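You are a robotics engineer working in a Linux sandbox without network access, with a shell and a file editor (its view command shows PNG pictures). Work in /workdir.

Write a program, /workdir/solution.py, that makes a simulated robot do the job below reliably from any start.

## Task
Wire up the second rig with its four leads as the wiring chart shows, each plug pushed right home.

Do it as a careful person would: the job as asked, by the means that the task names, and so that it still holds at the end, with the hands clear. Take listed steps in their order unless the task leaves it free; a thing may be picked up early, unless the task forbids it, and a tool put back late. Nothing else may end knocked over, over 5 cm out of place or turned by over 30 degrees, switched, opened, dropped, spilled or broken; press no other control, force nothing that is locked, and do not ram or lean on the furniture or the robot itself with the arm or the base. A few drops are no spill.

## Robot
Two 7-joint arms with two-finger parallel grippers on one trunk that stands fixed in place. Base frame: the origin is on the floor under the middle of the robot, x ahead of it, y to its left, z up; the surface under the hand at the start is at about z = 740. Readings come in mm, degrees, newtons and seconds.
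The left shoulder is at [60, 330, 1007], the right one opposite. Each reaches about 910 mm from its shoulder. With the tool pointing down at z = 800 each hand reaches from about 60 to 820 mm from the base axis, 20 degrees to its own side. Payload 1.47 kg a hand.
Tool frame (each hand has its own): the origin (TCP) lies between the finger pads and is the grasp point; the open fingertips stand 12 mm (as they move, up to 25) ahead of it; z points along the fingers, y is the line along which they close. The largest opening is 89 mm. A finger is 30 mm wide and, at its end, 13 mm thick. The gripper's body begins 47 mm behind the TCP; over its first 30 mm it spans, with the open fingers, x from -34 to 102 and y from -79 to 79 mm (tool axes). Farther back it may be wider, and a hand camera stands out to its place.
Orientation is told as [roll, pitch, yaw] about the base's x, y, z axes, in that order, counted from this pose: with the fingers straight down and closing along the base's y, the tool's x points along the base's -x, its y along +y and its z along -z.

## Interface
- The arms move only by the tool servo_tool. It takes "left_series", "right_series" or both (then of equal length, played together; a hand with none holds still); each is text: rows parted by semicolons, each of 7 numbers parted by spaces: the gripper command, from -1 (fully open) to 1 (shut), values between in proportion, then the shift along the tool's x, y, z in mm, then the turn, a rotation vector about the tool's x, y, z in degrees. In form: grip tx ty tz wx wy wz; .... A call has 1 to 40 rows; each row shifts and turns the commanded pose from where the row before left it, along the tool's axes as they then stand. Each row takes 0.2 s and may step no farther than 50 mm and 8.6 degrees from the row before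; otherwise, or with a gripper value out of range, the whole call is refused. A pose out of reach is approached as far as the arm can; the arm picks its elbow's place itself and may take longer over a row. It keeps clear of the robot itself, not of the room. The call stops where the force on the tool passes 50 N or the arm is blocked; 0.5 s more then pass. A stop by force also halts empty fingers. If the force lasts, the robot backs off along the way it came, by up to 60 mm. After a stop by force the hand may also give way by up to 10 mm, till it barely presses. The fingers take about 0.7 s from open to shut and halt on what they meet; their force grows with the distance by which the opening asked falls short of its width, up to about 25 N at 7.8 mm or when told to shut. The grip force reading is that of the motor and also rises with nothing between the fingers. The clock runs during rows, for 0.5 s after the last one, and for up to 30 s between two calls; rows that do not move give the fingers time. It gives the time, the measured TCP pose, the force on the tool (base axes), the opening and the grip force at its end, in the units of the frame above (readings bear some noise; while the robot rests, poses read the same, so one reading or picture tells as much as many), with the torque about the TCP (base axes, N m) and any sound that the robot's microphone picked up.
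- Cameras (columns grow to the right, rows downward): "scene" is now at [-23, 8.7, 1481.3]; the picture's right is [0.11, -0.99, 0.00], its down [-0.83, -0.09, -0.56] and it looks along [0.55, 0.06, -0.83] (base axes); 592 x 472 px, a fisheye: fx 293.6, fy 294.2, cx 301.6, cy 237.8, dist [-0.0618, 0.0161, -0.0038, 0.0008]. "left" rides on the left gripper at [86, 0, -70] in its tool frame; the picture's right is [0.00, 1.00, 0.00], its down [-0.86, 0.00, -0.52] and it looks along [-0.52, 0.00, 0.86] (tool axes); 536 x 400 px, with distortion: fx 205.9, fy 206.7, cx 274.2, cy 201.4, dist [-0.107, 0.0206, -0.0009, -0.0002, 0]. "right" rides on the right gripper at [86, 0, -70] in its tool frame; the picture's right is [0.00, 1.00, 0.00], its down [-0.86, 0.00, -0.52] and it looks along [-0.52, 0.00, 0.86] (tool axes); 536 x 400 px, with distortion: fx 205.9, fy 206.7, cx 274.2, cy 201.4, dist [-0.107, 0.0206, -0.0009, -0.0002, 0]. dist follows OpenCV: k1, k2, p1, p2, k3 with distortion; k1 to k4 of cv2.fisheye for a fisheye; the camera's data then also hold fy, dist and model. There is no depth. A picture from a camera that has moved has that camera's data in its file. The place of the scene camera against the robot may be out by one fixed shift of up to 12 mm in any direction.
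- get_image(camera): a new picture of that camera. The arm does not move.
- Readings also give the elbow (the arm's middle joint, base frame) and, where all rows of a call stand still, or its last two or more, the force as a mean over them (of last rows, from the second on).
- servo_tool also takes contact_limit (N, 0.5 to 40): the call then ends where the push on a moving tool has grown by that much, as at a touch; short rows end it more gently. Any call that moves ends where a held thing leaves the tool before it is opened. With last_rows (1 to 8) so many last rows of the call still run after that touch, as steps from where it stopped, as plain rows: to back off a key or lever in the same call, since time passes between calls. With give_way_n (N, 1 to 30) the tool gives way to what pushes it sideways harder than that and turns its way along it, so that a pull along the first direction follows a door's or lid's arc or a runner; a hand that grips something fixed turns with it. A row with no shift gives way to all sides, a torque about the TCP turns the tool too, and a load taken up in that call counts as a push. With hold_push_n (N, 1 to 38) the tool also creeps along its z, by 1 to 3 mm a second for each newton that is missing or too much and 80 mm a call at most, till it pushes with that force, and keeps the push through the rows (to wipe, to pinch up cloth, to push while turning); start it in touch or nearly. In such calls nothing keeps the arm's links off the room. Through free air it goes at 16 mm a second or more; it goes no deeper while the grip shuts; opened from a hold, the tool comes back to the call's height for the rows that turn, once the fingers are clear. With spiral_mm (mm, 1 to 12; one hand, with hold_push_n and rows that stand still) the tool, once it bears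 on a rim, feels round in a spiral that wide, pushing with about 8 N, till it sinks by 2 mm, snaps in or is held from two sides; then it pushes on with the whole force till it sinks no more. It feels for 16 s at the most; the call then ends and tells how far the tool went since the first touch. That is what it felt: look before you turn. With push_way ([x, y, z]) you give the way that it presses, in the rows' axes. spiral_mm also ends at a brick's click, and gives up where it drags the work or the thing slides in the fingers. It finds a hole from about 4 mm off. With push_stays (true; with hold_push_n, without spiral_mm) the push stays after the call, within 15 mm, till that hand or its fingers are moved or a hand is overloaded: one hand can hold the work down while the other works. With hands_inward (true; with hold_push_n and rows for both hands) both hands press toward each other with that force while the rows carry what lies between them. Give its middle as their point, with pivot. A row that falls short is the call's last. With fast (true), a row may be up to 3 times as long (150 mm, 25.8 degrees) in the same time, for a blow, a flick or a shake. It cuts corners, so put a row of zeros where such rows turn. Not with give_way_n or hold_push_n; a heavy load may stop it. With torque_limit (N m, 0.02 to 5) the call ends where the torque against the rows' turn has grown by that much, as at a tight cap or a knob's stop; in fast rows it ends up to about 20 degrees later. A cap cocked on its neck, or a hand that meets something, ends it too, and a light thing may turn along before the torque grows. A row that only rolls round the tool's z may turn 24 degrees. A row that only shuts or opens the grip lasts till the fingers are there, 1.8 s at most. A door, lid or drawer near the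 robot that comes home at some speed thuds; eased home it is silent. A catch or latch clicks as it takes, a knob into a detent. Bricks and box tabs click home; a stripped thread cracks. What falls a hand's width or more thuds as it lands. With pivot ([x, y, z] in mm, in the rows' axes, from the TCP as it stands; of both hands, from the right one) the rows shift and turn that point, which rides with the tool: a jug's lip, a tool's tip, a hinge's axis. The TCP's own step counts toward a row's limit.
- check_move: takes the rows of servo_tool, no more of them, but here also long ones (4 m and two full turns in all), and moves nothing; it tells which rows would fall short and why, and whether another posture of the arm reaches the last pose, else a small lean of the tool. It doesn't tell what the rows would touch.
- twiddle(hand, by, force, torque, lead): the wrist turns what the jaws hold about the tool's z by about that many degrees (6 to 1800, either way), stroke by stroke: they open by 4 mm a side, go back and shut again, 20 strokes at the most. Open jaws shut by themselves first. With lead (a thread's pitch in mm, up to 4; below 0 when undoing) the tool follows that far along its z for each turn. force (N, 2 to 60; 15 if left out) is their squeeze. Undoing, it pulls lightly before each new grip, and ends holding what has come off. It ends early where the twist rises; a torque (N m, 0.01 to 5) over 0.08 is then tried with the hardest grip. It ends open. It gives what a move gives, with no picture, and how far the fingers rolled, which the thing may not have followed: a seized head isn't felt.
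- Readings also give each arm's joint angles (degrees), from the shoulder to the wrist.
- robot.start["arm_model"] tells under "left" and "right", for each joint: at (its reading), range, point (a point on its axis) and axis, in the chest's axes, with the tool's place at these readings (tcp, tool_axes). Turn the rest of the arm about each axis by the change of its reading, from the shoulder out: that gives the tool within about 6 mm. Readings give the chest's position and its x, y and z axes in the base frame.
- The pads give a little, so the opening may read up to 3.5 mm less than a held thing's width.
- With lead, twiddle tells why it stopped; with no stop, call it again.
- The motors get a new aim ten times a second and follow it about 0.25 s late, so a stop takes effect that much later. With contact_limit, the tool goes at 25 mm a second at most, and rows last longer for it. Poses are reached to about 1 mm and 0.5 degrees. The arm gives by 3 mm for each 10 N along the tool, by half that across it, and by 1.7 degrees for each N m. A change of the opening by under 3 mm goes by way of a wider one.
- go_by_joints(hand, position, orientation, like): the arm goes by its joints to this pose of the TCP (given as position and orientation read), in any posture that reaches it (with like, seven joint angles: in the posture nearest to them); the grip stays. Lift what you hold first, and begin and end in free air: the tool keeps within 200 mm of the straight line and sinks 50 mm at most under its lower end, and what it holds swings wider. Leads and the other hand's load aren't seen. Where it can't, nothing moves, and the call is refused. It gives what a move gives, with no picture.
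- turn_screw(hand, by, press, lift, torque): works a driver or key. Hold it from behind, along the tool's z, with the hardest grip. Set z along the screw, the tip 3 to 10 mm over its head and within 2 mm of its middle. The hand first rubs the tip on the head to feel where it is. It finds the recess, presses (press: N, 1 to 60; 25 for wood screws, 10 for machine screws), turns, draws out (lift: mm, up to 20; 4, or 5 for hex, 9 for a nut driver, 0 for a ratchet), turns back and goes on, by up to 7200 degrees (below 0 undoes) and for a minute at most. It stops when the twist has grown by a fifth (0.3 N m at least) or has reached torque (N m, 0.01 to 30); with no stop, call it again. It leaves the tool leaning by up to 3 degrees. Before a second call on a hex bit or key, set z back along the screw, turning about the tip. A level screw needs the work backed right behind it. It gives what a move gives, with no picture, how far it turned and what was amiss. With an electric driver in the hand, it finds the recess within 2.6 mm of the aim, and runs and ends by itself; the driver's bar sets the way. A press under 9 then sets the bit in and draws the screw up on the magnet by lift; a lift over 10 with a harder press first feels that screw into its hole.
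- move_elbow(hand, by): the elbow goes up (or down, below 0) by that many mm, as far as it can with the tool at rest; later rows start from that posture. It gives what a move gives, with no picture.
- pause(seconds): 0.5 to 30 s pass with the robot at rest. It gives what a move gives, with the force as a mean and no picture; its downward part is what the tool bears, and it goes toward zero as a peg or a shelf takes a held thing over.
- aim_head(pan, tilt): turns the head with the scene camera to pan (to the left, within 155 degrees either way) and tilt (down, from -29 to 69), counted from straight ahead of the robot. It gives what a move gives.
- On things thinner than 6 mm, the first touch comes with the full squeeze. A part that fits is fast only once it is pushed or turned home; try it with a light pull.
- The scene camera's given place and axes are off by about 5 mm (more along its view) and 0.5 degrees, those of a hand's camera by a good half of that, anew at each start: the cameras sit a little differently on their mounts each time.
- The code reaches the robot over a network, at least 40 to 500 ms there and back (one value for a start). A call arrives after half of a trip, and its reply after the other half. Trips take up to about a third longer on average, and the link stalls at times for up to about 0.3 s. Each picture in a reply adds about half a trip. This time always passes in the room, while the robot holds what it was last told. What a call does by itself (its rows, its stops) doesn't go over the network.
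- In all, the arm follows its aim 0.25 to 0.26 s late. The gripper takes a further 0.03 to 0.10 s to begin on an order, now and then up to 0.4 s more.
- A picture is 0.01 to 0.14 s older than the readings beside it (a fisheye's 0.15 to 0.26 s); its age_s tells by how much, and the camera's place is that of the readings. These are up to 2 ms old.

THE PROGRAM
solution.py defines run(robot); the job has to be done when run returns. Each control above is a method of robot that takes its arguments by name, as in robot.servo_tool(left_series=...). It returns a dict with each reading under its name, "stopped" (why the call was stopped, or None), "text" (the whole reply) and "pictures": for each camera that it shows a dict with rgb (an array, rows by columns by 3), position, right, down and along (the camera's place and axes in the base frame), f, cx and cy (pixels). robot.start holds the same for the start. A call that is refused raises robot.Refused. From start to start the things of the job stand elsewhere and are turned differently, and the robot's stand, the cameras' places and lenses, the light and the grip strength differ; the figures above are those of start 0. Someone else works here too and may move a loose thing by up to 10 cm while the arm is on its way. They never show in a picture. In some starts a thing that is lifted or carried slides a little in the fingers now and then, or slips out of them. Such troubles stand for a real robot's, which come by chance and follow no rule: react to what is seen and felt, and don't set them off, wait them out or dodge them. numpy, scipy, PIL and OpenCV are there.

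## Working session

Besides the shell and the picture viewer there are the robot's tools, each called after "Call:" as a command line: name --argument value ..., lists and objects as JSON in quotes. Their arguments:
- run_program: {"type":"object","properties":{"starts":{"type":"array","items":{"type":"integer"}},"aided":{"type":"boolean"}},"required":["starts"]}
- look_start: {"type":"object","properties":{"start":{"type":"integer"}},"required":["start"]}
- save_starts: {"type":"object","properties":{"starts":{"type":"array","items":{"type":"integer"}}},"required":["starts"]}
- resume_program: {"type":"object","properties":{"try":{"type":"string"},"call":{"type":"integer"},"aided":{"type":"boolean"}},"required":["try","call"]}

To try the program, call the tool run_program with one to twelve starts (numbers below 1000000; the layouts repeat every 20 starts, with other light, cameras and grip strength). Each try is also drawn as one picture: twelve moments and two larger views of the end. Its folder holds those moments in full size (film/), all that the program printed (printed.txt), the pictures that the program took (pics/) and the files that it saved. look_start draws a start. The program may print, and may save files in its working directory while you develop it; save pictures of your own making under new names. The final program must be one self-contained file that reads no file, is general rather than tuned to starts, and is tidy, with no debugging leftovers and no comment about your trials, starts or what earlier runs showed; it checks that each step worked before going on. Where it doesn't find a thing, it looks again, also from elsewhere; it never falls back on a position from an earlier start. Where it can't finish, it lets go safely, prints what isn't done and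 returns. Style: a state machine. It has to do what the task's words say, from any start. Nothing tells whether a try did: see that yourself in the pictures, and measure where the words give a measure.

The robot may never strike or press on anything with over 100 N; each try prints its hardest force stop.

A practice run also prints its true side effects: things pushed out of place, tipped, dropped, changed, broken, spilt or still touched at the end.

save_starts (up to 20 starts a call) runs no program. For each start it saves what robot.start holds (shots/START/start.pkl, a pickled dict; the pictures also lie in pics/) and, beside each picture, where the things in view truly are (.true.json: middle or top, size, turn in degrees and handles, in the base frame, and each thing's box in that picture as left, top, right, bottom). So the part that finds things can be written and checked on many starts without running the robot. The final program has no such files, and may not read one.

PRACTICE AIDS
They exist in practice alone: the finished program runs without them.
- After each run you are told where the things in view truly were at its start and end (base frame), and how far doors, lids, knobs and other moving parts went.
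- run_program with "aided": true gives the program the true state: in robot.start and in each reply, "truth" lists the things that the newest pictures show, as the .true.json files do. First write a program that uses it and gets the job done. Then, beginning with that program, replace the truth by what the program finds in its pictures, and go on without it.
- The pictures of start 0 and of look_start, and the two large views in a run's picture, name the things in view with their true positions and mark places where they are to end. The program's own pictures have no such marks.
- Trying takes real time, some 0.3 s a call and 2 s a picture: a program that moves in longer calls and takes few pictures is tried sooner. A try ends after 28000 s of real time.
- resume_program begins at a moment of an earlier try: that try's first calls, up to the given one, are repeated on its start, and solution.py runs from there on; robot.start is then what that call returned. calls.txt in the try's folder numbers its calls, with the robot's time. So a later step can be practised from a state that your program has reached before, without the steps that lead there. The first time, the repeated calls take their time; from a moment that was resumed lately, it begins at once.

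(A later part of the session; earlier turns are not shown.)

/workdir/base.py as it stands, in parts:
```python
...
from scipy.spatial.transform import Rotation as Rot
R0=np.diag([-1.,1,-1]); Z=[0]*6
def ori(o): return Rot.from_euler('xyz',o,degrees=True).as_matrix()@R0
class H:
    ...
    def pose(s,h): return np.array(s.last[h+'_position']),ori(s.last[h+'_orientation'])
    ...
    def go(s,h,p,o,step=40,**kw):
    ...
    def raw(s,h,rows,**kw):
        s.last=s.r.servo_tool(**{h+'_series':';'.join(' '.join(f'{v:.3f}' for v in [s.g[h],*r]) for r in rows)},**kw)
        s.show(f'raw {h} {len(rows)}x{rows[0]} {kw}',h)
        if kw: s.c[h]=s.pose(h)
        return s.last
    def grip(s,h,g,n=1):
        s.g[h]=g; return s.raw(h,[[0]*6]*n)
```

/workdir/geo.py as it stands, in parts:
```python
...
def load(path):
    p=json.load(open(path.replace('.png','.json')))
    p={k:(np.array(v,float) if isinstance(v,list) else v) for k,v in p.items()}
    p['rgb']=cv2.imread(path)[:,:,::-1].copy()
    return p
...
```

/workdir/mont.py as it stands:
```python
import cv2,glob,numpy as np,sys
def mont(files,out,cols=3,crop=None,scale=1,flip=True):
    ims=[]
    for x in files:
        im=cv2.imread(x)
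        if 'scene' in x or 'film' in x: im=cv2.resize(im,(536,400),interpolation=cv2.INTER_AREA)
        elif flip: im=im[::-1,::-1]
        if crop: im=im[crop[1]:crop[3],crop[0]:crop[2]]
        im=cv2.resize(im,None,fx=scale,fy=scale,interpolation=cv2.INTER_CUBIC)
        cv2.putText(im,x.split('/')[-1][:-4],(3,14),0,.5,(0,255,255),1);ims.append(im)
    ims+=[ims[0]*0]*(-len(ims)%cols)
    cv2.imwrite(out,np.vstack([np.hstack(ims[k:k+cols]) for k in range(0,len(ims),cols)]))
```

View /workdir/v/a.png

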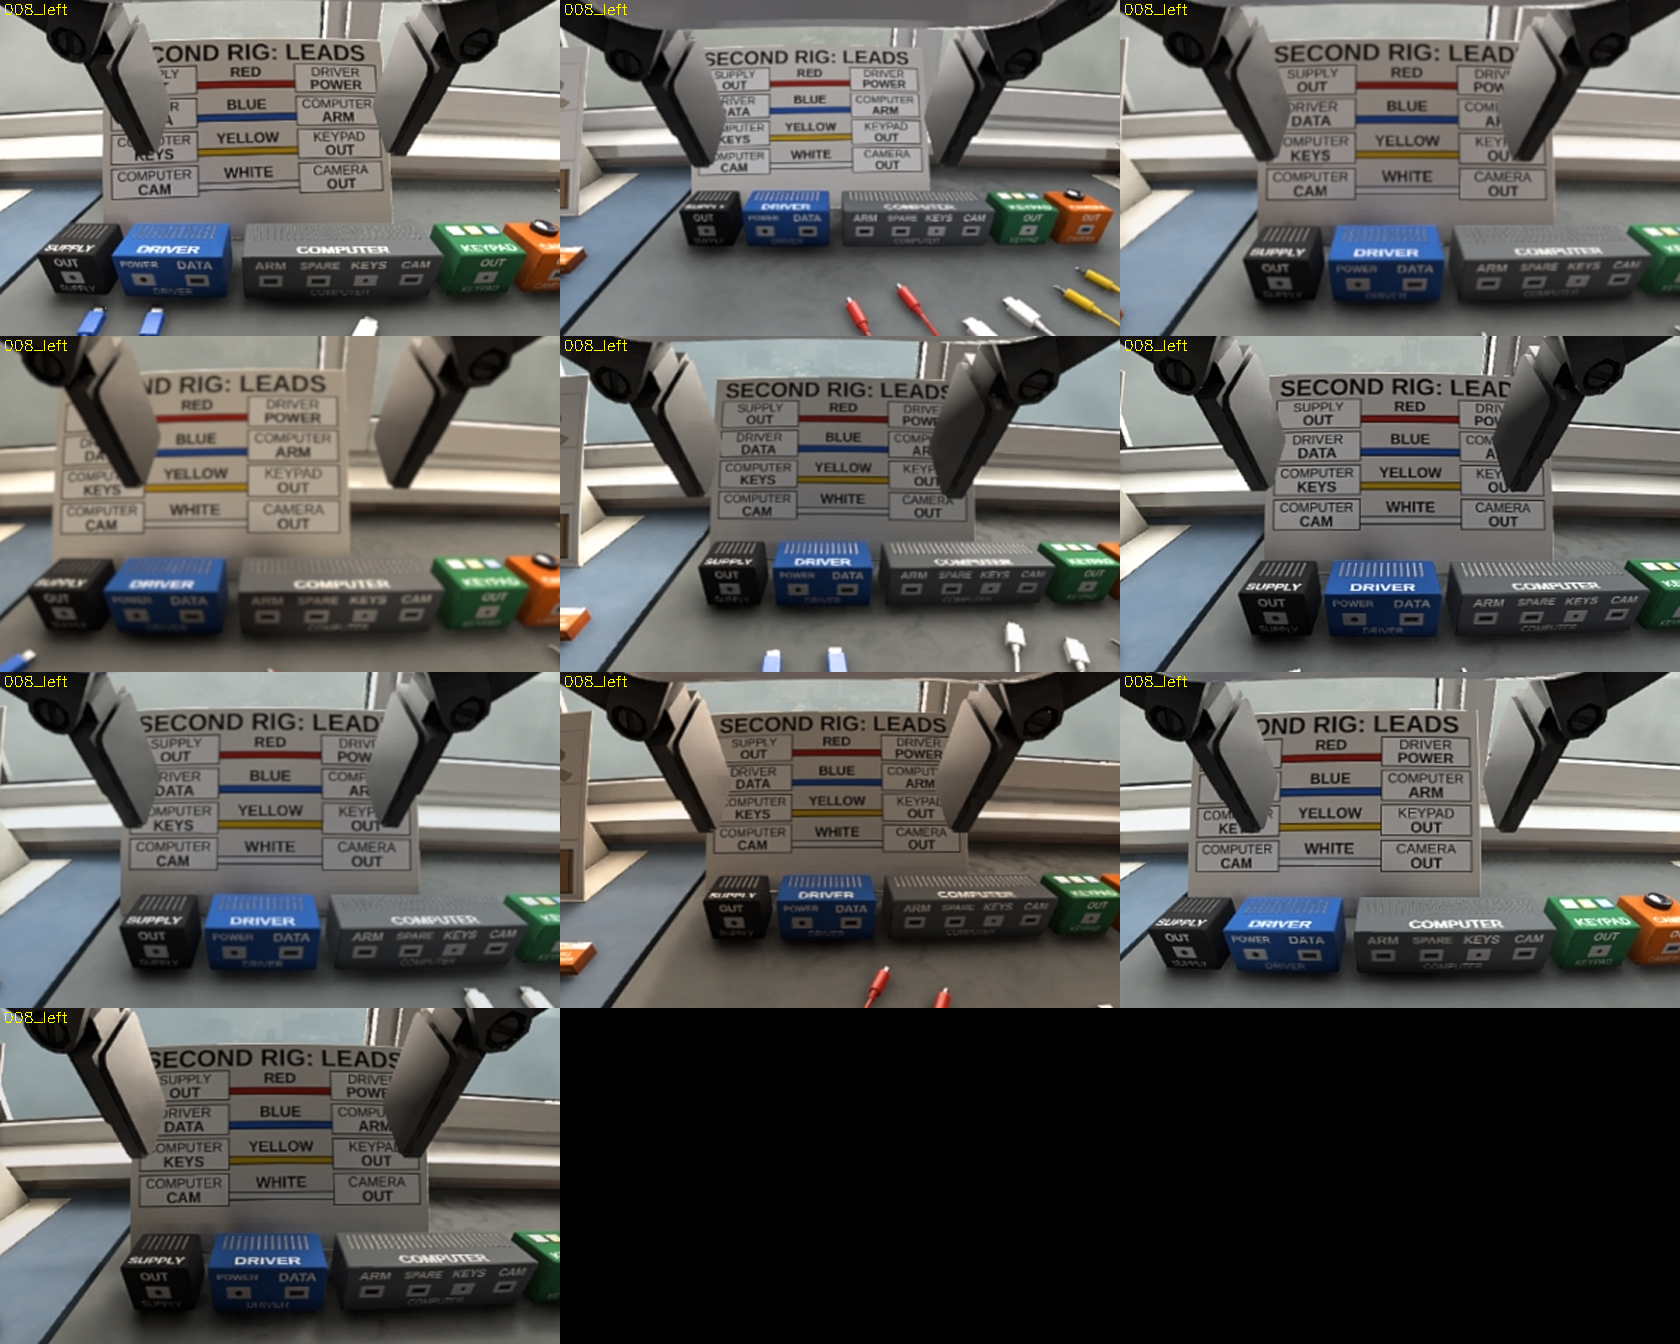

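```bash
cd /workdir; sed -i 's/^R0=np.diag/LOG=open("log.txt","w")\ndef print(*a): LOG.write(" ".join(str(x) for x in a)+"\\n"); LOG.flush()\nR0=np.diag/' base.py; cat base.py > solution.py; cat >> solution.py <<'EOF'
def run(robot):
    h=H(robot)
    def fine(s,p):
        h.go(s,p,[0,0,0],step=8)
        for i in range(3):
            e=p-h.pose(s)[0]
            if np.abs(e[1:]).max()<0.4: break
            h.go(s,h.c[s][0]+e*[0,.8,.8],[0,0,0])
    def plug(s,c,yaw,front,tip,sock,zc):
        u=np.array([np.cos(np.radians(yaw)),np.sin(np.radians(yaw)),0])
        p=np.array([c[0],c[1],767.5])+u*(front-19)
        h.g[s]=0.3
        h.go(s,p+[0,0,50],[0,0,yaw]); robot.get_image(camera=s)
        h.go(s,p,[0,0,yaw],step=10)
        h.grip(s,1,2); z=h.last[s+'_position'][2]; al=front-(h.pose(s)[0]-[c[0],c[1],0])@u
        robot.get_image(camera=s)
        h.go(s,p+[0,0,40],[0,0,yaw],step=15)
        q=np.array([sock[0]-al-tip,sock[1],z+766-zc]); print('#### touch at',q)
        h.go(s,q+[-20,0,20],[0,0,0],step=20)
        fine(s,q+[-4,0,0]); robot.get_image(camera=s)
        b=h.c[s][0].copy()
        for i in range(25):
            h.go(s,b+[3+1.5*i,0,0],[0,0,0])
            if h.last[s+'_contact_force'][0]<-24: break
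        robot.get_image(camera=s)
        print('#### pull')
        for i in range(25):
            h.go(s,h.c[s][0]-[2,0,0],[0,0,0])
            if h.pose(s)[0][0]<q[0]: break
        robot.get_image(camera=s)
        for dy,dz in [(1,0),(2,0),(-1.5,0),(0,1),(0,2),(0,-1.5),(0,0)]:
            fine(s,q+[-4,dy,dz]); print('#### offset',dy,dz,np.round(h.pose(s)[0]-q,1))
            h.raw(s,[[-2,0,0,0,0,0]]*16,contact_limit=15); print('#### depth',np.round(h.pose(s)[0]-q,1),h.last[s+'_contact_force'],'snap' in h.last['text'])
            if (dy,dz)!=(0,0): h.go(s,[q[0]-8,*h.c[s][0][1:]],[0,0,0],step=4)
        robot.get_image(camera=s)
        h.grip(s,0.3,2)
        h.go(s,h.c[s][0]+[-10,0,50],[0,0,0],step=15); robot.get_image(camera=s)
    h.go('left',[380,380,1000],[0,0,0])
    plug('right',[505,-155],32,12,13,[571,-146.6],746)
    plug('right',[452,-48],-8,12.5,10,[571,-62.5],745)
    h.go('right',[380,-380,1000],[0,0,0])
    plug('left',[485,136],-12,14,9,[571,211.8],746)
    h.go('left',[380,380,1000],[0,0,0])
EOF
```

```text
(no output)
```

Call:
run_program --starts '[0]'

```text
start 0: the program ran to its end; ended at 361 s after 274 calls; force stops 0; side effects: none; picture: runs/007_start0/film.png
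truly, at the start (base frame, mm): red lead middle [373.0, 129.0, 743.0]; red plug middle [485.0, 136.0, 746.0], turned -102.0 degrees; red plug middle [473.0, 77.0, 746.0], turned -102.0 degrees; blue lead middle [382.0, 228.0, 742.0]; blue plug middle [494.0, 239.0, 745.0], turned -100.0 degrees; blue plug middle [483.0, 180.0, 745.0], turned -100.0 degrees; yellow lead middle [428.0, -238.0, 743.0]; yellow plug middle [505.0, -155.0, 746.0], turned -58.0 degrees; yellow plug middle [537.0, -206.0, 746.0], turned -58.0 degrees; white lead middle [350.0, -3.0, 742.0]; white plug middle [461.0, 11.0, 745.0], turned -98.0 degrees; white plug middle [452.0, -48.0, 745.0], turned -98.0 degrees; servo carton middle [365.0, 480.0, 750.0], turned -93.0 degrees; camera carton middle [445.0, 480.0, 748.0], turned -90.0 degrees; bearing carton middle [525.0, 480.0, 748.0], turned -86.0 degrees
truly, at the end (base frame, mm): red lead middle [425.0, 187.0, 750.0]; red plug middle [558.0, 211.0, 767.0], turned -90.0 degrees; red plug middle [476.0, 76.0, 746.0], turned -131.0 degrees; blue lead middle [382.0, 228.0, 742.0]; blue plug middle [494.0, 239.0, 745.0], turned -100.0 degrees; blue plug middle [483.0, 180.0, 745.0], turned -100.0 degrees; yellow lead middle [442.0, -172.0, 747.0]; yellow plug middle [561.0, -147.0, 766.0], turned -90.0 degrees; yellow plug middle [539.0, -205.0, 746.0], turned -86.0 degrees; white lead middle [423.0, -74.0, 749.0]; white plug middle [468.0, 16.0, 745.0], turned -60.0 degrees; white plug middle [554.0, -63.0, 767.0], turned -89.0 degrees; servo carton middle [365.0, 480.0, 750.0], turned -93.0 degrees; thick disc middle [402.0, -482.0, 746.0], turned -30.0 degrees; camera carton middle [445.0, 480.0, 748.0], turned -90.0 degrees; thick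 disc middle [492.0, -482.0, 746.0], turned -70.0 degrees
truly, parts that move: brown mailer right inner wall turns from 90 (shut) to 0 (open) degrees: -0 at the start, -0 to -0 on the way, -0 at the end
```

```bash
cd /workdir; ls runs/007_start0; cat > lg.py <<'EOF'
import re,sys
L=open(sys.argv[1]).read().split('\n')
out=[];mode=None
for l in L:
    if l.startswith('####'):
        print('  '.join(out));out=[];print(l);mode=l.split()[1]
    elif mode in('touch','pull'):
        m=re.match(r'go \w+ \[ *([-\d.]+).*-> \[([-\d.]+), ([-\d.]+), ([-\d.]+)\].* F \[([-\d.]+), ([-\d.]+), ([-\d.]+)\]',l)
        if m: out.append(f'{m[2]}:{float(m[5]):.0f}/{float(m[7]):.0f}')
        elif 'heard' in l: out.append(l.strip())
EOF
python3 lg.py runs/007_start0/log.txt | grep -v '^$'
```

```text
calls.txt
film
film.png
log.txt
pics
printed.txt
solution.py
#### touch at [ 537.83809105 -146.6         789.2       ]
517.9:1/0  533.7:0/0  534.0:-0/-1  533.8:1/-0  534.0:0/-0  536.9:-1/0  537.9:0/0  539.6:-1/-0  541.4:-1/2  541.8:-2/0  543.3:-4/1  545.3:-3/0  546.0:-4/1  547.1:-7/1  547.6:-10/2  548.5:-11/4  548.7:-12/4  551.5:-8/2  ['heard: snap']  552.7:-11/2  552.8:-15/4  552.9:-17/5  553.1:-18/5  553.4:-21/6  555.3:-22/6  556.4:-21/7  556.8:-20/4  556.8:-26/5
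#### pull
556.8:-21/3  556.8:-17/4  556.7:-13/1  556.5:-7/-1  556.4:-5/-2  556.3:-3/0  556.2:2/-4  556.0:7/-5  555.4:10/-6  551.6:4/-5  548.1:3/-2  544.7:2/-3  ['heard: pop']  542.2:-0/0  541.3:0/-0  539.4:0/1  537.0:0/0  534.0:1/-1  534.0:-1/0  534.0:0/-0  533.9:0/0
#### offset 1 0 [-3.9  0.4  0.9]
#### depth [18.6  0.1 -1.2] [-2.0, -1.9, 0.0] True
#### offset 2 0 [-2.2  2.6  0.7]
#### depth [18.3 -0.1 -1.3] [-1.1, -3.0, -1.2] True
#### offset -1.5 0 [-4.  -0.8 -0.7]
#### depth [18.2 -0.4 -1. ] [-0.2, 1.5, -0.9] True
#### offset 0 1 [-3.7  0.6  1.1]
#### depth [18.1  0.  -1. ] [-1.4, -0.4, 0.1] True
#### offset 0 2 [-3.  -0.3  1.8]
#### depth [18.6 -0.5 -0.6] [-0.6, -0.3, -0.2] True
#### offset 0 -1.5 [-4.1 -0.2 -1.7]
#### depth [17.  -0.2 -1. ] [4.4, 0.6, -0.3] True
#### offset 0 0 [-5.5  0.3  0.8]
#### depth [18.6 -0.4 -0.7] [-0.7, 3.1, -1.2] True
#### touch at [542.76286775 -62.5        787.6       ]
524.3:0/-1  541.3:-0/-0  540.4:-0/-0  540.4:-0/0  541.3:0/0  543.7:0/-0  544.6:-1/-0  545.4:-2/0  546.4:-4/1  546.6:-6/1  547.6:-7/3  548.1:-9/2  548.9:-11/4  549.3:-13/4  553.0:-11/3  ['heard: snap']  553.1:-12/2  553.2:-15/5  553.3:-18/5  553.4:-21/6  553.9:-23/8  555.2:-24/6  555.3:-24/5  556.2:-25/5
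#### pull
556.2:-23/5  556.1:-19/4  556.0:-15/2  555.8:-11/0  555.7:-5/-2  555.5:-2/-4  555.3:2/-4  555.1:7/-7  554.5:8/-7  554.2:10/-6  553.1:11/-6  546.1:-0/-0  ['heard: pop']  543.2:1/-0  541.6:0/-1  540.0:-0/0  539.9:0/1  540.1:-1/0  540.9:0/0
#### offset 1 0 [-1.9  1.1  0.2]
#### depth [11.3  0.3 -1. ] [4.8, 1.0, -3.3] True
#### offset 2 0 [-7.6  1.4  0.9]
#### depth [3.7 3.1 0.2] [-2.0, 0.4, -0.5] False
#### offset -1.5 0 [-4.1 -1.7 -0.1]
#### depth [13.1 -0.5 -0.6] [-0.9, 1.7, -2.6] True
#### offset 0 1 [-4.2  0.   1.1]
#### depth [13.  -0.1  0. ] [0.1, 0.3, -2.9] True
#### offset 0 2 [-2.4 -0.1  1.4]
#### depth [12.9  0.1  0.6] [0.5, 0.1, -3.4] True
#### offset 0 -1.5 [-3.2 -0.3 -1.4]
#### depth [12.6 -0.3  0.3] [0.1, 1.2, -0.8] True
#### offset 0 0 [-3.5  0.1  0.1]
#### depth [9.  0.5 0.8] [0.4, 0.7, 0.1] False
#### touch at [540.55756924 211.8        786.4       ]
518.0:-0/-1  533.7:-0/-0  534.4:0/-0  533.3:0/0  533.4:0/-0  537.2:-0/-0  539.0:0/0  539.8:0/0  540.8:0/-1  542.9:-2/1  543.3:-3/1  544.3:-4/2  544.5:-6/1  546.2:-8/4  546.4:-8/4  546.9:-10/5  549.4:-10/5  551.2:-9/3  ['heard: snap']  551.5:-9/4  551.6:-14/8  551.7:-16/8  552.2:-18/8  553.4:-21/8  554.2:-21/8  554.2:-21/7  555.7:-21/6  556.6:-24/8  556.6:-27/10
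#### pull
556.6:-21/6  556.5:-16/4  556.4:-12/1  556.3:-9/0  556.2:-4/-0  556.1:-1/-4  556.0:2/-7  556.0:4/-8  555.8:8/-10  553.8:8/-8  547.7:1/-6  ['heard: pop']  545.6:1/-1  543.0:-0/0  541.2:-0/0  539.8:0/-1  532.8:0/0  532.3:-0/-0  533.6:-0/-0  533.5:-0/0
#### offset 1 0 [-7.1  1.  -0.6]
#### depth [15.6 -0.4 -1.9] [0.5, -2.3, -0.8] True
#### offset 2 0 [-2.   0.6  0.7]
#### depth [15.7 -0.7 -1.6] [0.4, -1.5, -3.0] True
#### offset -1.5 0 [-4.5 -1.9 -0.1]
#### depth [15.7 -0.6 -1.4] [-0.7, 0.2, -3.0] True
#### offset 0 1 [-4.4  0.5  1.4]
#### depth [15.8 -0.6 -0.6] [-0.9, -0.3, 0.2] True
#### offset 0 2 [-4.2 -0.3  1.7]
#### depth [15.5 -0.5 -0. ] [-0.1, -0.5, -2.5] True
#### offset 0 -1.5 [-3.2 -1.1 -1.1]
#### depth [15.7 -0.5 -0.6] [-1.8, 0.6, -0.5] True
#### offset 0 0 [-5.1  0.6 -0. ]
#### depth [15.5 -0.5 -0.9] [-1.2, -0.7, -0.7] True
```

```bash
cd /workdir; ls runs/007_start0/film; python3 -c "
from mont import *
f=sorted(glob.glob('runs/007_start0/pics/*t.png'))[2:]
f=[f[i] for i in [0,6,7,13,14,20]]
mont(f,'v/a.png',3)
a=cv2.imread('v/a.png')
g=sorted(glob.glob('runs/007_start0/film/*'))
b=cv2.imread([x for x in g if 'scene' in x][-1] if any('scene' in x for x in g) else g[-1]);print(b.shape)
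b=cv2.resize(b[170:300,200:468],None,fx=6,fy=6,interpolation=cv2.INTER_CUBIC)
cv2.imwrite('v/a.png',np.vstack([a,b]))
"
```

```text
00_0s.png
01_24s.png
02_42s.png
03_67s.png
04_87s.png
05_114s.png
06_136s.png
07_170s.png
08_205s.png
09_254s.png
10_299s.png
11_361s.png
(400, 640, 3)
```

View /workdir/v/a.png

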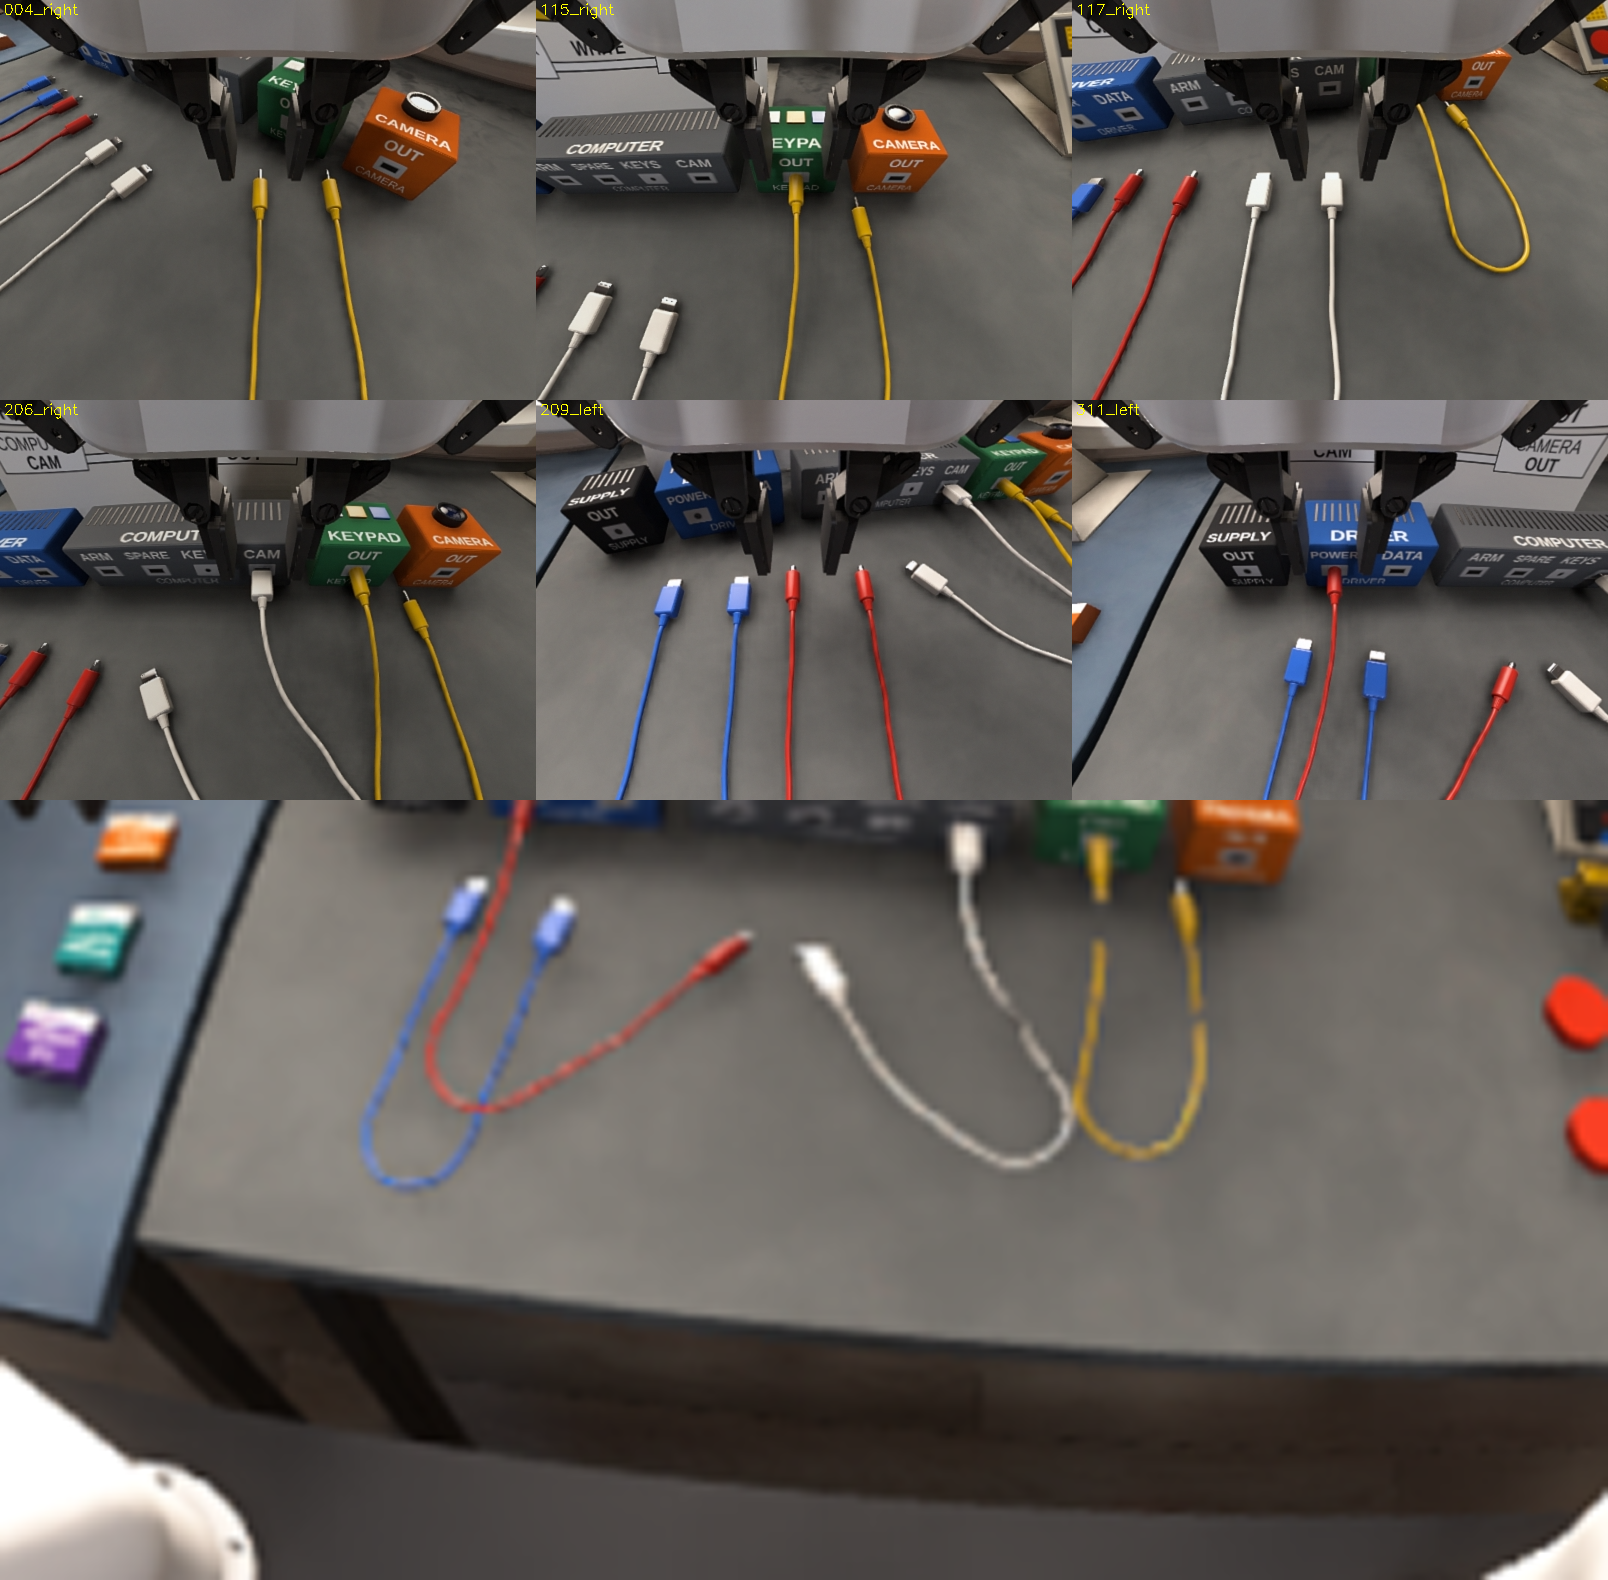

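```bash
cd /workdir; mkdir -p src; cat > src/10_head.py <<'EOF'
"""Wires up the second rig: eight plugs of four leads go into the sockets that the chart names.

The hand cameras first measure the sockets, and with them their own seats on the hands. Then, plug
by plug, the table is mapped, a plug is chosen, gripped from above, carried level to its socket and
pushed until it snaps home. Units are mm, degrees and newtons, in the base frame.
"""
import itertools
from dataclasses import dataclass

import cv2
import numpy as np
from scipy.optimize import least_squares, minimize
from scipy.spatial.transform import Rotation


@dataclass(frozen=True)
class Shape:
    """A kind of plug: its moulded body, its metal tip and the hole that takes it."""
    width: float
    height: float
    length: float
    tip: float
    hole: tuple

    @property
    def flat(self):
        return self.width > self.height


USB = Shape(17, 10, 26, 10, (13.5, 6))
BARREL = Shape(12, 12, 28, 9, (6.5, 6.5))
JACK = Shape(12, 12, 28, 13, (4.5, 4.5))

# The wiring chart, and the plugs on each lead.
CHART = {
    "red": ("supply OUT", "driver POWER"),
    "blue": ("driver DATA", "computer ARM"),
    "yellow": ("computer KEYS", "keypad OUT"),
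    "white": ("computer CAM", "camera OUT"),
}
SHAPES = {"red": BARREL, "blue": USB, "yellow": JACK, "white": USB}

# The build of the rig, counted to the left along its front from the middle of the row of boxes.
PANEL = {
    "supply OUT": (262, BARREL), "driver POWER": (184, BARREL), "driver DATA": (128, USB),
    "computer ARM": (54, USB), "computer SPARE": (6, USB), "computer KEYS": (-42, JACK),
    "computer CAM": (-90, USB), "keypad OUT": (-174, JACK), "camera OUT": (-262, USB),
}
BOXES = {"blue": (156, 108), "green": (-174, 72), "orange": (-262, 66)}
BOX_HEIGHT, BOX_DEPTH = 56, 60
SOCKET_HEIGHT = 26
PLATE = (23.5, 15.5)
TABLE_GUESS = 740

UP = np.array([0.0, 0.0, 1.0])
HANDS = {"left": 1, "right": -1}


class Setback(Exception):
    """A step did not do what it should have."""


def heading(yaw):
    """The level unit vectors along a yaw and to its left."""
    c, s = np.cos(np.radians(yaw)), np.sin(np.radians(yaw))
    return np.array([c, s, 0.0]), np.array([-s, c, 0.0])


def wrap(angle):
    return (angle + 180) % 360 - 180


def attitude(yaw=0.0, pitch=0.0, roll=0.0):
    """The tool's axes, as columns, for an orientation as the robot tells it."""
    return Rotation.from_euler("xyz", [roll, pitch, yaw], degrees=True).as_matrix() @ np.diag([-1.0, 1, -1])


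def fingertip(opening):
    """How far the fingertips stand ahead of the TCP."""
    return float(np.interp(opening, [0, 18, 31, 45, 67, 89], [24.8, 25.2, 24.9, 23.6, 19.7, 12.3]))


EOF
cat > src/20_view.py <<'EOF'
# ---------------------------------------------------------------------------------------- cameras

class View:
    """A hand camera's picture, with the place it was taken from."""

    def __init__(self, picture, tcp, tool, opening, seat):
        self.picture = picture
        self.rgb = np.asarray(picture["rgb"], np.float32)
        self.tcp, self.tool, self.opening = tcp, tool, opening
        self.reseat(seat)

    def reseat(self, seat):
        """Corrects the camera's given place by a shift and a turn in its own axes."""
        axes = np.array([self.picture[k] for k in ("right", "down", "along")], float)
        self.eye = np.asarray(self.picture["position"], float) + seat[:3] @ axes
        self.axes = Rotation.from_rotvec(seat[3:], degrees=True).as_matrix() @ axes

    def project(self, points):
        local = (points - self.eye) @ self.axes.T
        depth = np.maximum(local[..., 2], 1e-3)
        a, b = np.clip(local[..., 0] / depth, -3, 3), np.clip(local[..., 1] / depth, -3, 3)
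        k1, k2, p1, p2, k3 = self.picture["dist"]
        r2 = a * a + b * b
        gain = 1 + r2 * (k1 + r2 * (k2 + r2 * k3))
        u = a * gain + 2 * p1 * a * b + p2 * (r2 + 2 * a * a)
        v = b * gain + 2 * p2 * a * b + p1 * (r2 + 2 * b * b)
        return np.stack([u * self.picture["f"] + self.picture["cx"],
                         v * self.picture["fy"] + self.picture["cy"]], -1)

    def unhidden(self, points):
        """Whether the line of sight to each point misses the hand's own fingers and body."""
        eye = (self.eye - self.tcp) @ self.tool
        sight = (points - self.eye) @ self.tool
        forward = np.maximum(-sight[..., 0], 1e-3)
        near, far = (np.minimum((eye[0] - x) / forward, 1) for x in (17, -17))
        above_tips = fingertip(self.opening) + 2 - (eye[2] + near * sight[..., 2])
        beside = np.abs(eye[1] + near * sight[..., 1]) - self.opening / 2
        between = np.abs(eye[1] + far * sight[..., 1]) < self.opening / 2 - 1
        clear = (above_tips < 0) | (near >= 1) | between | (beside > 16 + 1.3 * above_tips)
        return clear & (forward < 2.1 * sight[..., 2])

    def sample(self, points):
        """The colours at a grid of points in space, and which of them are in sight."""
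        pixels = self.project(points).astype(np.float32)
        colours = cv2.remap(self.rgb, pixels[..., 0], pixels[..., 1], cv2.INTER_CUBIC,
                            borderMode=cv2.BORDER_REPLICATE)
        inside = ((pixels > 1) & (pixels < np.array(self.rgb.shape[1::-1]) - 2)).all(-1)
        return np.maximum(colours, 0), inside & self.unhidden(points)


class Sheet:
    """A rectangular grid of points in space: the rows run along one axis, the columns along the other."""

    def __init__(self, origin, row_axis, row_span, column_axis, column_span, step):
        self.origin, self.step = np.asarray(origin, float), step
        self.axes = np.array([row_axis, column_axis], float)
        self.low = np.array([row_span[0], column_span[0]], float)
        self.rows = np.arange(row_span[0], row_span[1] + step / 2, step)
        self.columns = np.arange(column_span[0], column_span[1] + step / 2, step)
        self.points = self.origin + self.rows[:, None, None] * self.axes[0] + self.columns[:, None] * self.axes[1]

    def point(self, cell):
        return self.origin + (self.low + np.asarray(cell) * self.step) @ self.axes

    def cell(self, points):
        return ((points - self.origin) @ self.axes.T - self.low) / self.step


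def mosaic(views, sheet):
    """A sheet's colours, each from the nearest view that has it in sight, and which ones were seen."""
    colours = np.zeros(sheet.points.shape, np.float32)
    nearest = np.full(sheet.points.shape[:2], np.inf)
    for view in views:
        sampled, seen = view.sample(sheet.points)
        distance = np.linalg.norm(sheet.points - view.eye, axis=-1)
        better = seen & (distance < nearest)
        colours[better], nearest[better] = sampled[better], distance[better]
    return colours, np.isfinite(nearest)


def summit(score):
    """The highest cell of a map, to a fraction of a cell, and its height."""
    row, column = np.unravel_index(np.argmax(score), score.shape)
    cell = np.array([row, column], float)
    for axis, line in enumerate((score[:, column], score[row])):
        i = int(cell[axis])
        if 0 < i < len(line) - 1:
            cell[axis] += (line[i + 1] - line[i - 1]) / (2 * max(2 * line[i] - line[i - 1] - line[i + 1], 1e-9))
    return cell, float(score[row, column])


EOF
cat > src/30_rig.py <<'EOF'
# ---------------------------------------------------------------------------------------- the rig

class Rig:
    """The row of boxes: the middle of its front at the sockets' height, and its sockets."""

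    def __init__(self, middle, yaw):
        self.middle, self.yaw = np.asarray(middle, float), yaw
        self.inward, self.left = heading(yaw)
        self.table = self.middle[2] - SOCKET_HEIGHT
        self.sockets = {name: self.middle + along * self.left for name, (along, _) in PANEL.items()}

    def place(self, before, along, height):
        """The point so far before the front, so far left of its middle and so high over the table."""
        return self.middle - before * self.inward + along * self.left + (height - SOCKET_HEIGHT) * UP

    def before(self, points):
        return (self.middle - points) @ self.inward

    def along(self, points):
        return (points - self.middle) @ self.left


def find_rig(views):
    """Finds the rig roughly by the tops of its blue, green and orange boxes."""
    sheet = Sheet([0, 0, TABLE_GUESS + BOX_HEIGHT], [1, 0, 0], (330, 900), [0, 1, 0], (-600, 600), 3)
    colours, seen = mosaic(views, sheet)
    r, g, b = np.moveaxis(colours / np.median(colours[seen], axis=0), -1, 0)
    total = np.maximum(np.maximum(r, g), b) + 0.15
    masks = {"blue": (b - r > 0.5 * total) & (b - g > 0.25 * total),
             "green": (g - r > 0.3 * total) & (g - b > 0.15 * total),
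             "orange": (r - g > 0.3 * total) & (g - b > 0.12 * total)}
    offsets = np.stack(np.meshgrid(np.arange(-66, 67), np.arange(-110, 111), indexing="ij"), -1) * sheet.step
    best = (0.0, None)
    for yaw in range(-24, 25, 2):
        depth, along = (offsets @ axis[:2] for axis in heading(yaw))
        scores = []
        for colour, (middle, width) in BOXES.items():
            aside = np.abs(along - middle) - width / 2
            top = (aside < 0) & (depth > 0) & (depth < BOX_DEPTH)
            rim = (aside < 12) & (depth > 0) & (depth < BOX_DEPTH + 15) & ~top
            kernel = (top / top.sum() - 0.7 * rim / rim.sum()).astype(np.float32)
            scores.append(cv2.filter2D(masks[colour].astype(np.float32), -1, kernel, borderType=cv2.BORDER_CONSTANT))
        cell, score = summit(np.mean(scores, axis=0))
        if score > best[0]:
            best = (score, Rig(sheet.point(cell) + (SOCKET_HEIGHT - BOX_HEIGHT) * UP, yaw))
    return best[1] if best[0] > 0.35 else None


def soft_box(sheet, height, width):
    """A rectangle about a sheet's origin, with edges a millimetre wide."""
    return np.outer(np.clip(height / 2 - np.abs(sheet.rows) + 0.5, 0, 1),
                    np.clip(width / 2 - np.abs(sheet.columns) + 0.5, 0, 1))


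def find_socket(view, rig, name, slack):
    """The pixel of a socket, found as a pale plate with a dark hole within slack mm of its place."""
    place, shape = rig.sockets[name], PANEL[name][1]
    sight = place - view.eye
    if sight @ rig.inward < 0.45 * np.linalg.norm(sight) or np.linalg.norm(sight) > 270:
        return None
    high, wide, step = PLATE[1] / 2 + 3.25, PLATE[0] / 2 + 4.25, 1 / 3
    model = Sheet(place, UP, (-high, high), rig.left, (-wide, wide), step)
    if shape.flat:
        hole = soft_box(model, shape.hole[1], shape.hole[0])
    else:
        hole = np.clip(shape.hole[0] / 2 + 0.5 - np.hypot(model.rows[:, None], model.columns), 0, 1)
    template = cv2.GaussianBlur((soft_box(model, PLATE[1], PLATE[0]) - hole).astype(np.float32), (0, 0), 1.5)
    sheet = Sheet(place, UP, (-high - slack, high + slack), rig.left, (-wide - slack, wide + slack), step)
    colours, seen = view.sample(sheet.points)
    corner, score = summit(cv2.matchTemplate(colours.min(-1), template, cv2.TM_CCOEFF_NORMED))
    row, column = np.round(corner).astype(int)
    if score < 0.7 or not seen[row:row + template.shape[0], column:column + template.shape[1]].all():
        return None
    return view.project(sheet.point(corner + (np.array(template.shape) - 1) / 2))


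def measure_rig(rig, views, seats, slack):
    """Fits the sockets and the cameras' seats to all sightings; views are (hand, view) pairs.

    Returns the measured rig and, for each socket, the number of sightings that agree with it.
    """
    names = list(PANEL)
    sightings = []
    for hand, view in views:
        found = [(i, find_socket(view, rig, name, slack)) for i, name in enumerate(names)]
        found = [(i, pixel) for i, pixel in found if pixel is not None]
        if found:
            sightings.append((hand, view, [i for i, _ in found], np.array([pixel for _, pixel in found])))

    def unpack(x):
        fitted = Rig(x[:3], x[3])
        sockets = np.array(list(fitted.sockets.values())) + x[16:].reshape(-1, 3)
        return fitted, sockets, dict(zip(HANDS, x[4:16].reshape(2, 6)))

    def misses(x):
        _, sockets, trial = unpack(x)
        for hand, view, indices, pixels in sightings:
            view.reseat(trial[hand])
            yield indices, view.project(sockets[indices]) - pixels

    def residuals(x):
        priors = [(x[:4] - start[:4]) / 30, x[4:16] / np.tile([3, 3, 3, 0.4, 0.4, 0.4], 2), x[16:] / SOCKET_SIGMA]
        return np.concatenate([miss.ravel() / 0.25 for _, miss in misses(x)] + priors)

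    start = np.concatenate([rig.middle, [rig.yaw], *seats.values(), np.zeros(3 * len(names))])
    solution = least_squares(residuals, start, loss="soft_l1", f_scale=1.5).x
    fitted, sockets, trial = unpack(solution)
    fitted.sockets = dict(zip(names, sockets))
    support = dict.fromkeys(names, 0)
    for indices, miss in misses(solution):
        for i, pixels in zip(indices, np.linalg.norm(miss, axis=1)):
            support[names[i]] += int(pixels < 1)
    seats.update(trial)
    for hand, view in views:
        view.reseat(seats[hand])
    return fitted, support

SOCKET_SIGMA = 5

EOF
cat > tl.py <<'EOF'
import glob,json,cv2,numpy as np,pickle,sys,time
src=''.join(open(f).read() for f in sorted(glob.glob('/workdir/src/[1-8]*.py')))
exec(compile(src,'main','exec'),globals())
def save(path,rgb): cv2.imwrite(path,np.ascontiguousarray(np.clip(rgb,0,255).astype(np.uint8)[:,:,::-1]))
def loadview(path,opening=89,seat=np.zeros(6)):
    p=json.load(open(path.replace('.png','.json')));p['rgb']=cv2.imread(path)[:,:,::-1].copy()
    r,d,a=(np.array(p[k]) for k in('right','down','along'))
    x=-0.8563*d-0.5164*a; z=-0.5164*d+0.8563*a
    tool=np.array([x,r,z]).T
    return View(p,np.array(p['position'])-tool@[86,0,-70],tool,opening,seat)
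EOF
cat > t1.py <<'EOF'
from tl import *
for s in range(1,11):
    f=sorted(glob.glob(f'runs/006_start{s}/pics/*t.png'))[2:]
    V=[('left' if 'left' in x else 'right',loadview(x)) for x in f]
    t=time.time();rig=find_rig([v for _,v in V[:3]])
    if rig is None: print(s,None);continue
    print(s,rig.middle.round(1),rig.yaw,end=' -> ')
    seats={h:np.zeros(6) for h in HANDS}
    for sl in(12,4): rig,sup=measure_rig(rig,V,seats,sl)
    print(rig.middle.round(1),round(rig.yaw,2),list(sup.values()),round(time.time()-t,1))
    S=np.array(list(rig.sockets.values()));print('    ',rig.along(S).round(1),rig.before(S).round(1))
EOF
python3 t1.py
```

```text
1 [565.3  72.2 766. ] -2 -> [571.7  74.1 767.4] 0.11 [0, 1, 1, 0, 1, 1, 0, 0, 1] 2.1
     [ 262.   184.8  129.9   54.     4.9  -42.3  -90.  -174.  -263.2] [-0.   0.  -0.2  0.   0.1  0.2  0.   0.  -0.1]
2 [641.4  19.9 766. ] 4 -> [641.4  19.9 766. ] 4.0 [0, 0, 0, 0, 0, 0, 0, 0, 0] 1.1
     [ 262.  184.  128.   54.    6.  -42.  -90. -174. -262.] [-0.  0.  0.  0. -0. -0.  0.  0.  0.]
3 [562.3 -23.  766. ] -2 -> [566.1 -25.5 769.2] 0.15 [1, 0, 0, 1, 0, 0, 1, 0, 0] 2.1
     [ 261.8  184.   128.    53.7    6.   -42.   -89.5 -174.  -262. ] [ 0.   0.   0.  -0.   0.  -0.   0.1 -0.  -0. ]
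4 [553.2  74.2 766. ] 2 -> [565.5  76.8 770.1] -0.7 [0, 1, 1, 0, 1, 1, 0, 0, 1] 2.1
     [ 262.   184.   128.5   54.     5.3  -41.9  -90.  -174.  -261.8] [ 0.   0.3  0.1  0.  -0.4 -0.6 -0.  -0.   0.4]
5 [593.  -24.6 766. ] 2 -> [604.6 -25.6 767.2] 5.44 [0, 0, 0, 0, 0, 0, 1, 1, 0] 1.3
     [ 262.   184.   128.    54.     6.   -42.   -90.9 -173.2 -262. ] [ 0.   0.  -0.  -0.  -0.  -0.  -0.6  0.3 -0. ]
6 [577.  -20.5 766. ] -2 -> [568.9 -23.  769. ] -0.11 [1, 0, 0, 1, 0, 0, 1, 0, 0] 1.7
     [ 262.   184.   128.    53.4    6.   -42.   -89.4 -174.  -262. ] [ 0.   0.   0.  -0.   0.  -0.   0.1  0.  -0. ]
7 [565.6 -19.8 766. ] -2 -> [579.2 -21.3 762.8] 0.69 [1, 0, 0, 1, 0, 0, 1, 0, 0] 1.7
     [ 263.7  184.   128.    53.8    6.   -42.   -91.5 -174.  -262. ] [-0.2  0.   0.   0.5 -0.   0.  -0.4 -0.   0. ]
8 [602.4 -25.2 766. ] -2 -> [620.2 -25.9 764.6] 0.01 [1, 0, 1, 1, 0, 0, 1, 1, 0] 1.7
     [ 263.3  184.   127.6   54.2    6.   -42.   -90.8 -174.3 -262. ] [ 0.1  0.  -0.  -0.1 -0.  -0.  -0.2  0.1 -0. ]
9 [561.5  74.  766. ] -4 -> [568.2  79.  767.6] -0.34 [0, 1, 1, 0, 1, 1, 0, 0, 1] 1.4
     [ 262.   184.   129.1   54.     5.7  -41.3  -90.  -174.  -263.6] [-0.   0.2  0.1 -0.  -0.2 -0.3  0.   0.   0.2]
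10 [568.1 -21.2 766. ] -2 -> [566.4 -25.4 769.6] -0.87 [1, 0, 0, 1, 0, 0, 1, 0, 0] 1.3
     [ 262.5  184.   128.    53.     6.   -42.   -89.6 -174.  -262. ] [ 0.3 -0.  -0.  -0.7  0.  -0.   0.5 -0.  -0. ]
```

```bash
cd /workdir; cat > t1.py <<'EOF'
from tl import *
rows=[]
for s,(x,y) in {1:(571,78),2:(671,28),8:(621,-22)}.items():
    f=sorted(glob.glob(f'runs/006_start{s}/pics/*t.png'))[2:]
    V=[loadview(x) for x in f]
    sh=Sheet([x,y,796],[-1,0,0],(-110,50),[0,-1,0],(-320,320),0.4)
    c,seen=mosaic(V[2:3] ,sh)
    for t in range(-300,301,20): cv2.line(c,(int((t+320)/.4),390),(int((t+320)/.4),400 if t%100 else 370),(0,255,0),1)
    for t in range(-100,41,20): cv2.line(c,(0,int((t+110)/.4)),(30 if t==0 else 10,int((t+110)/.4)),(0,255,0),1)
    rows.append(c)
save('v/a.png',np.vstack(rows))
EOF
python3 t1.py
```

```text
(no output)
```

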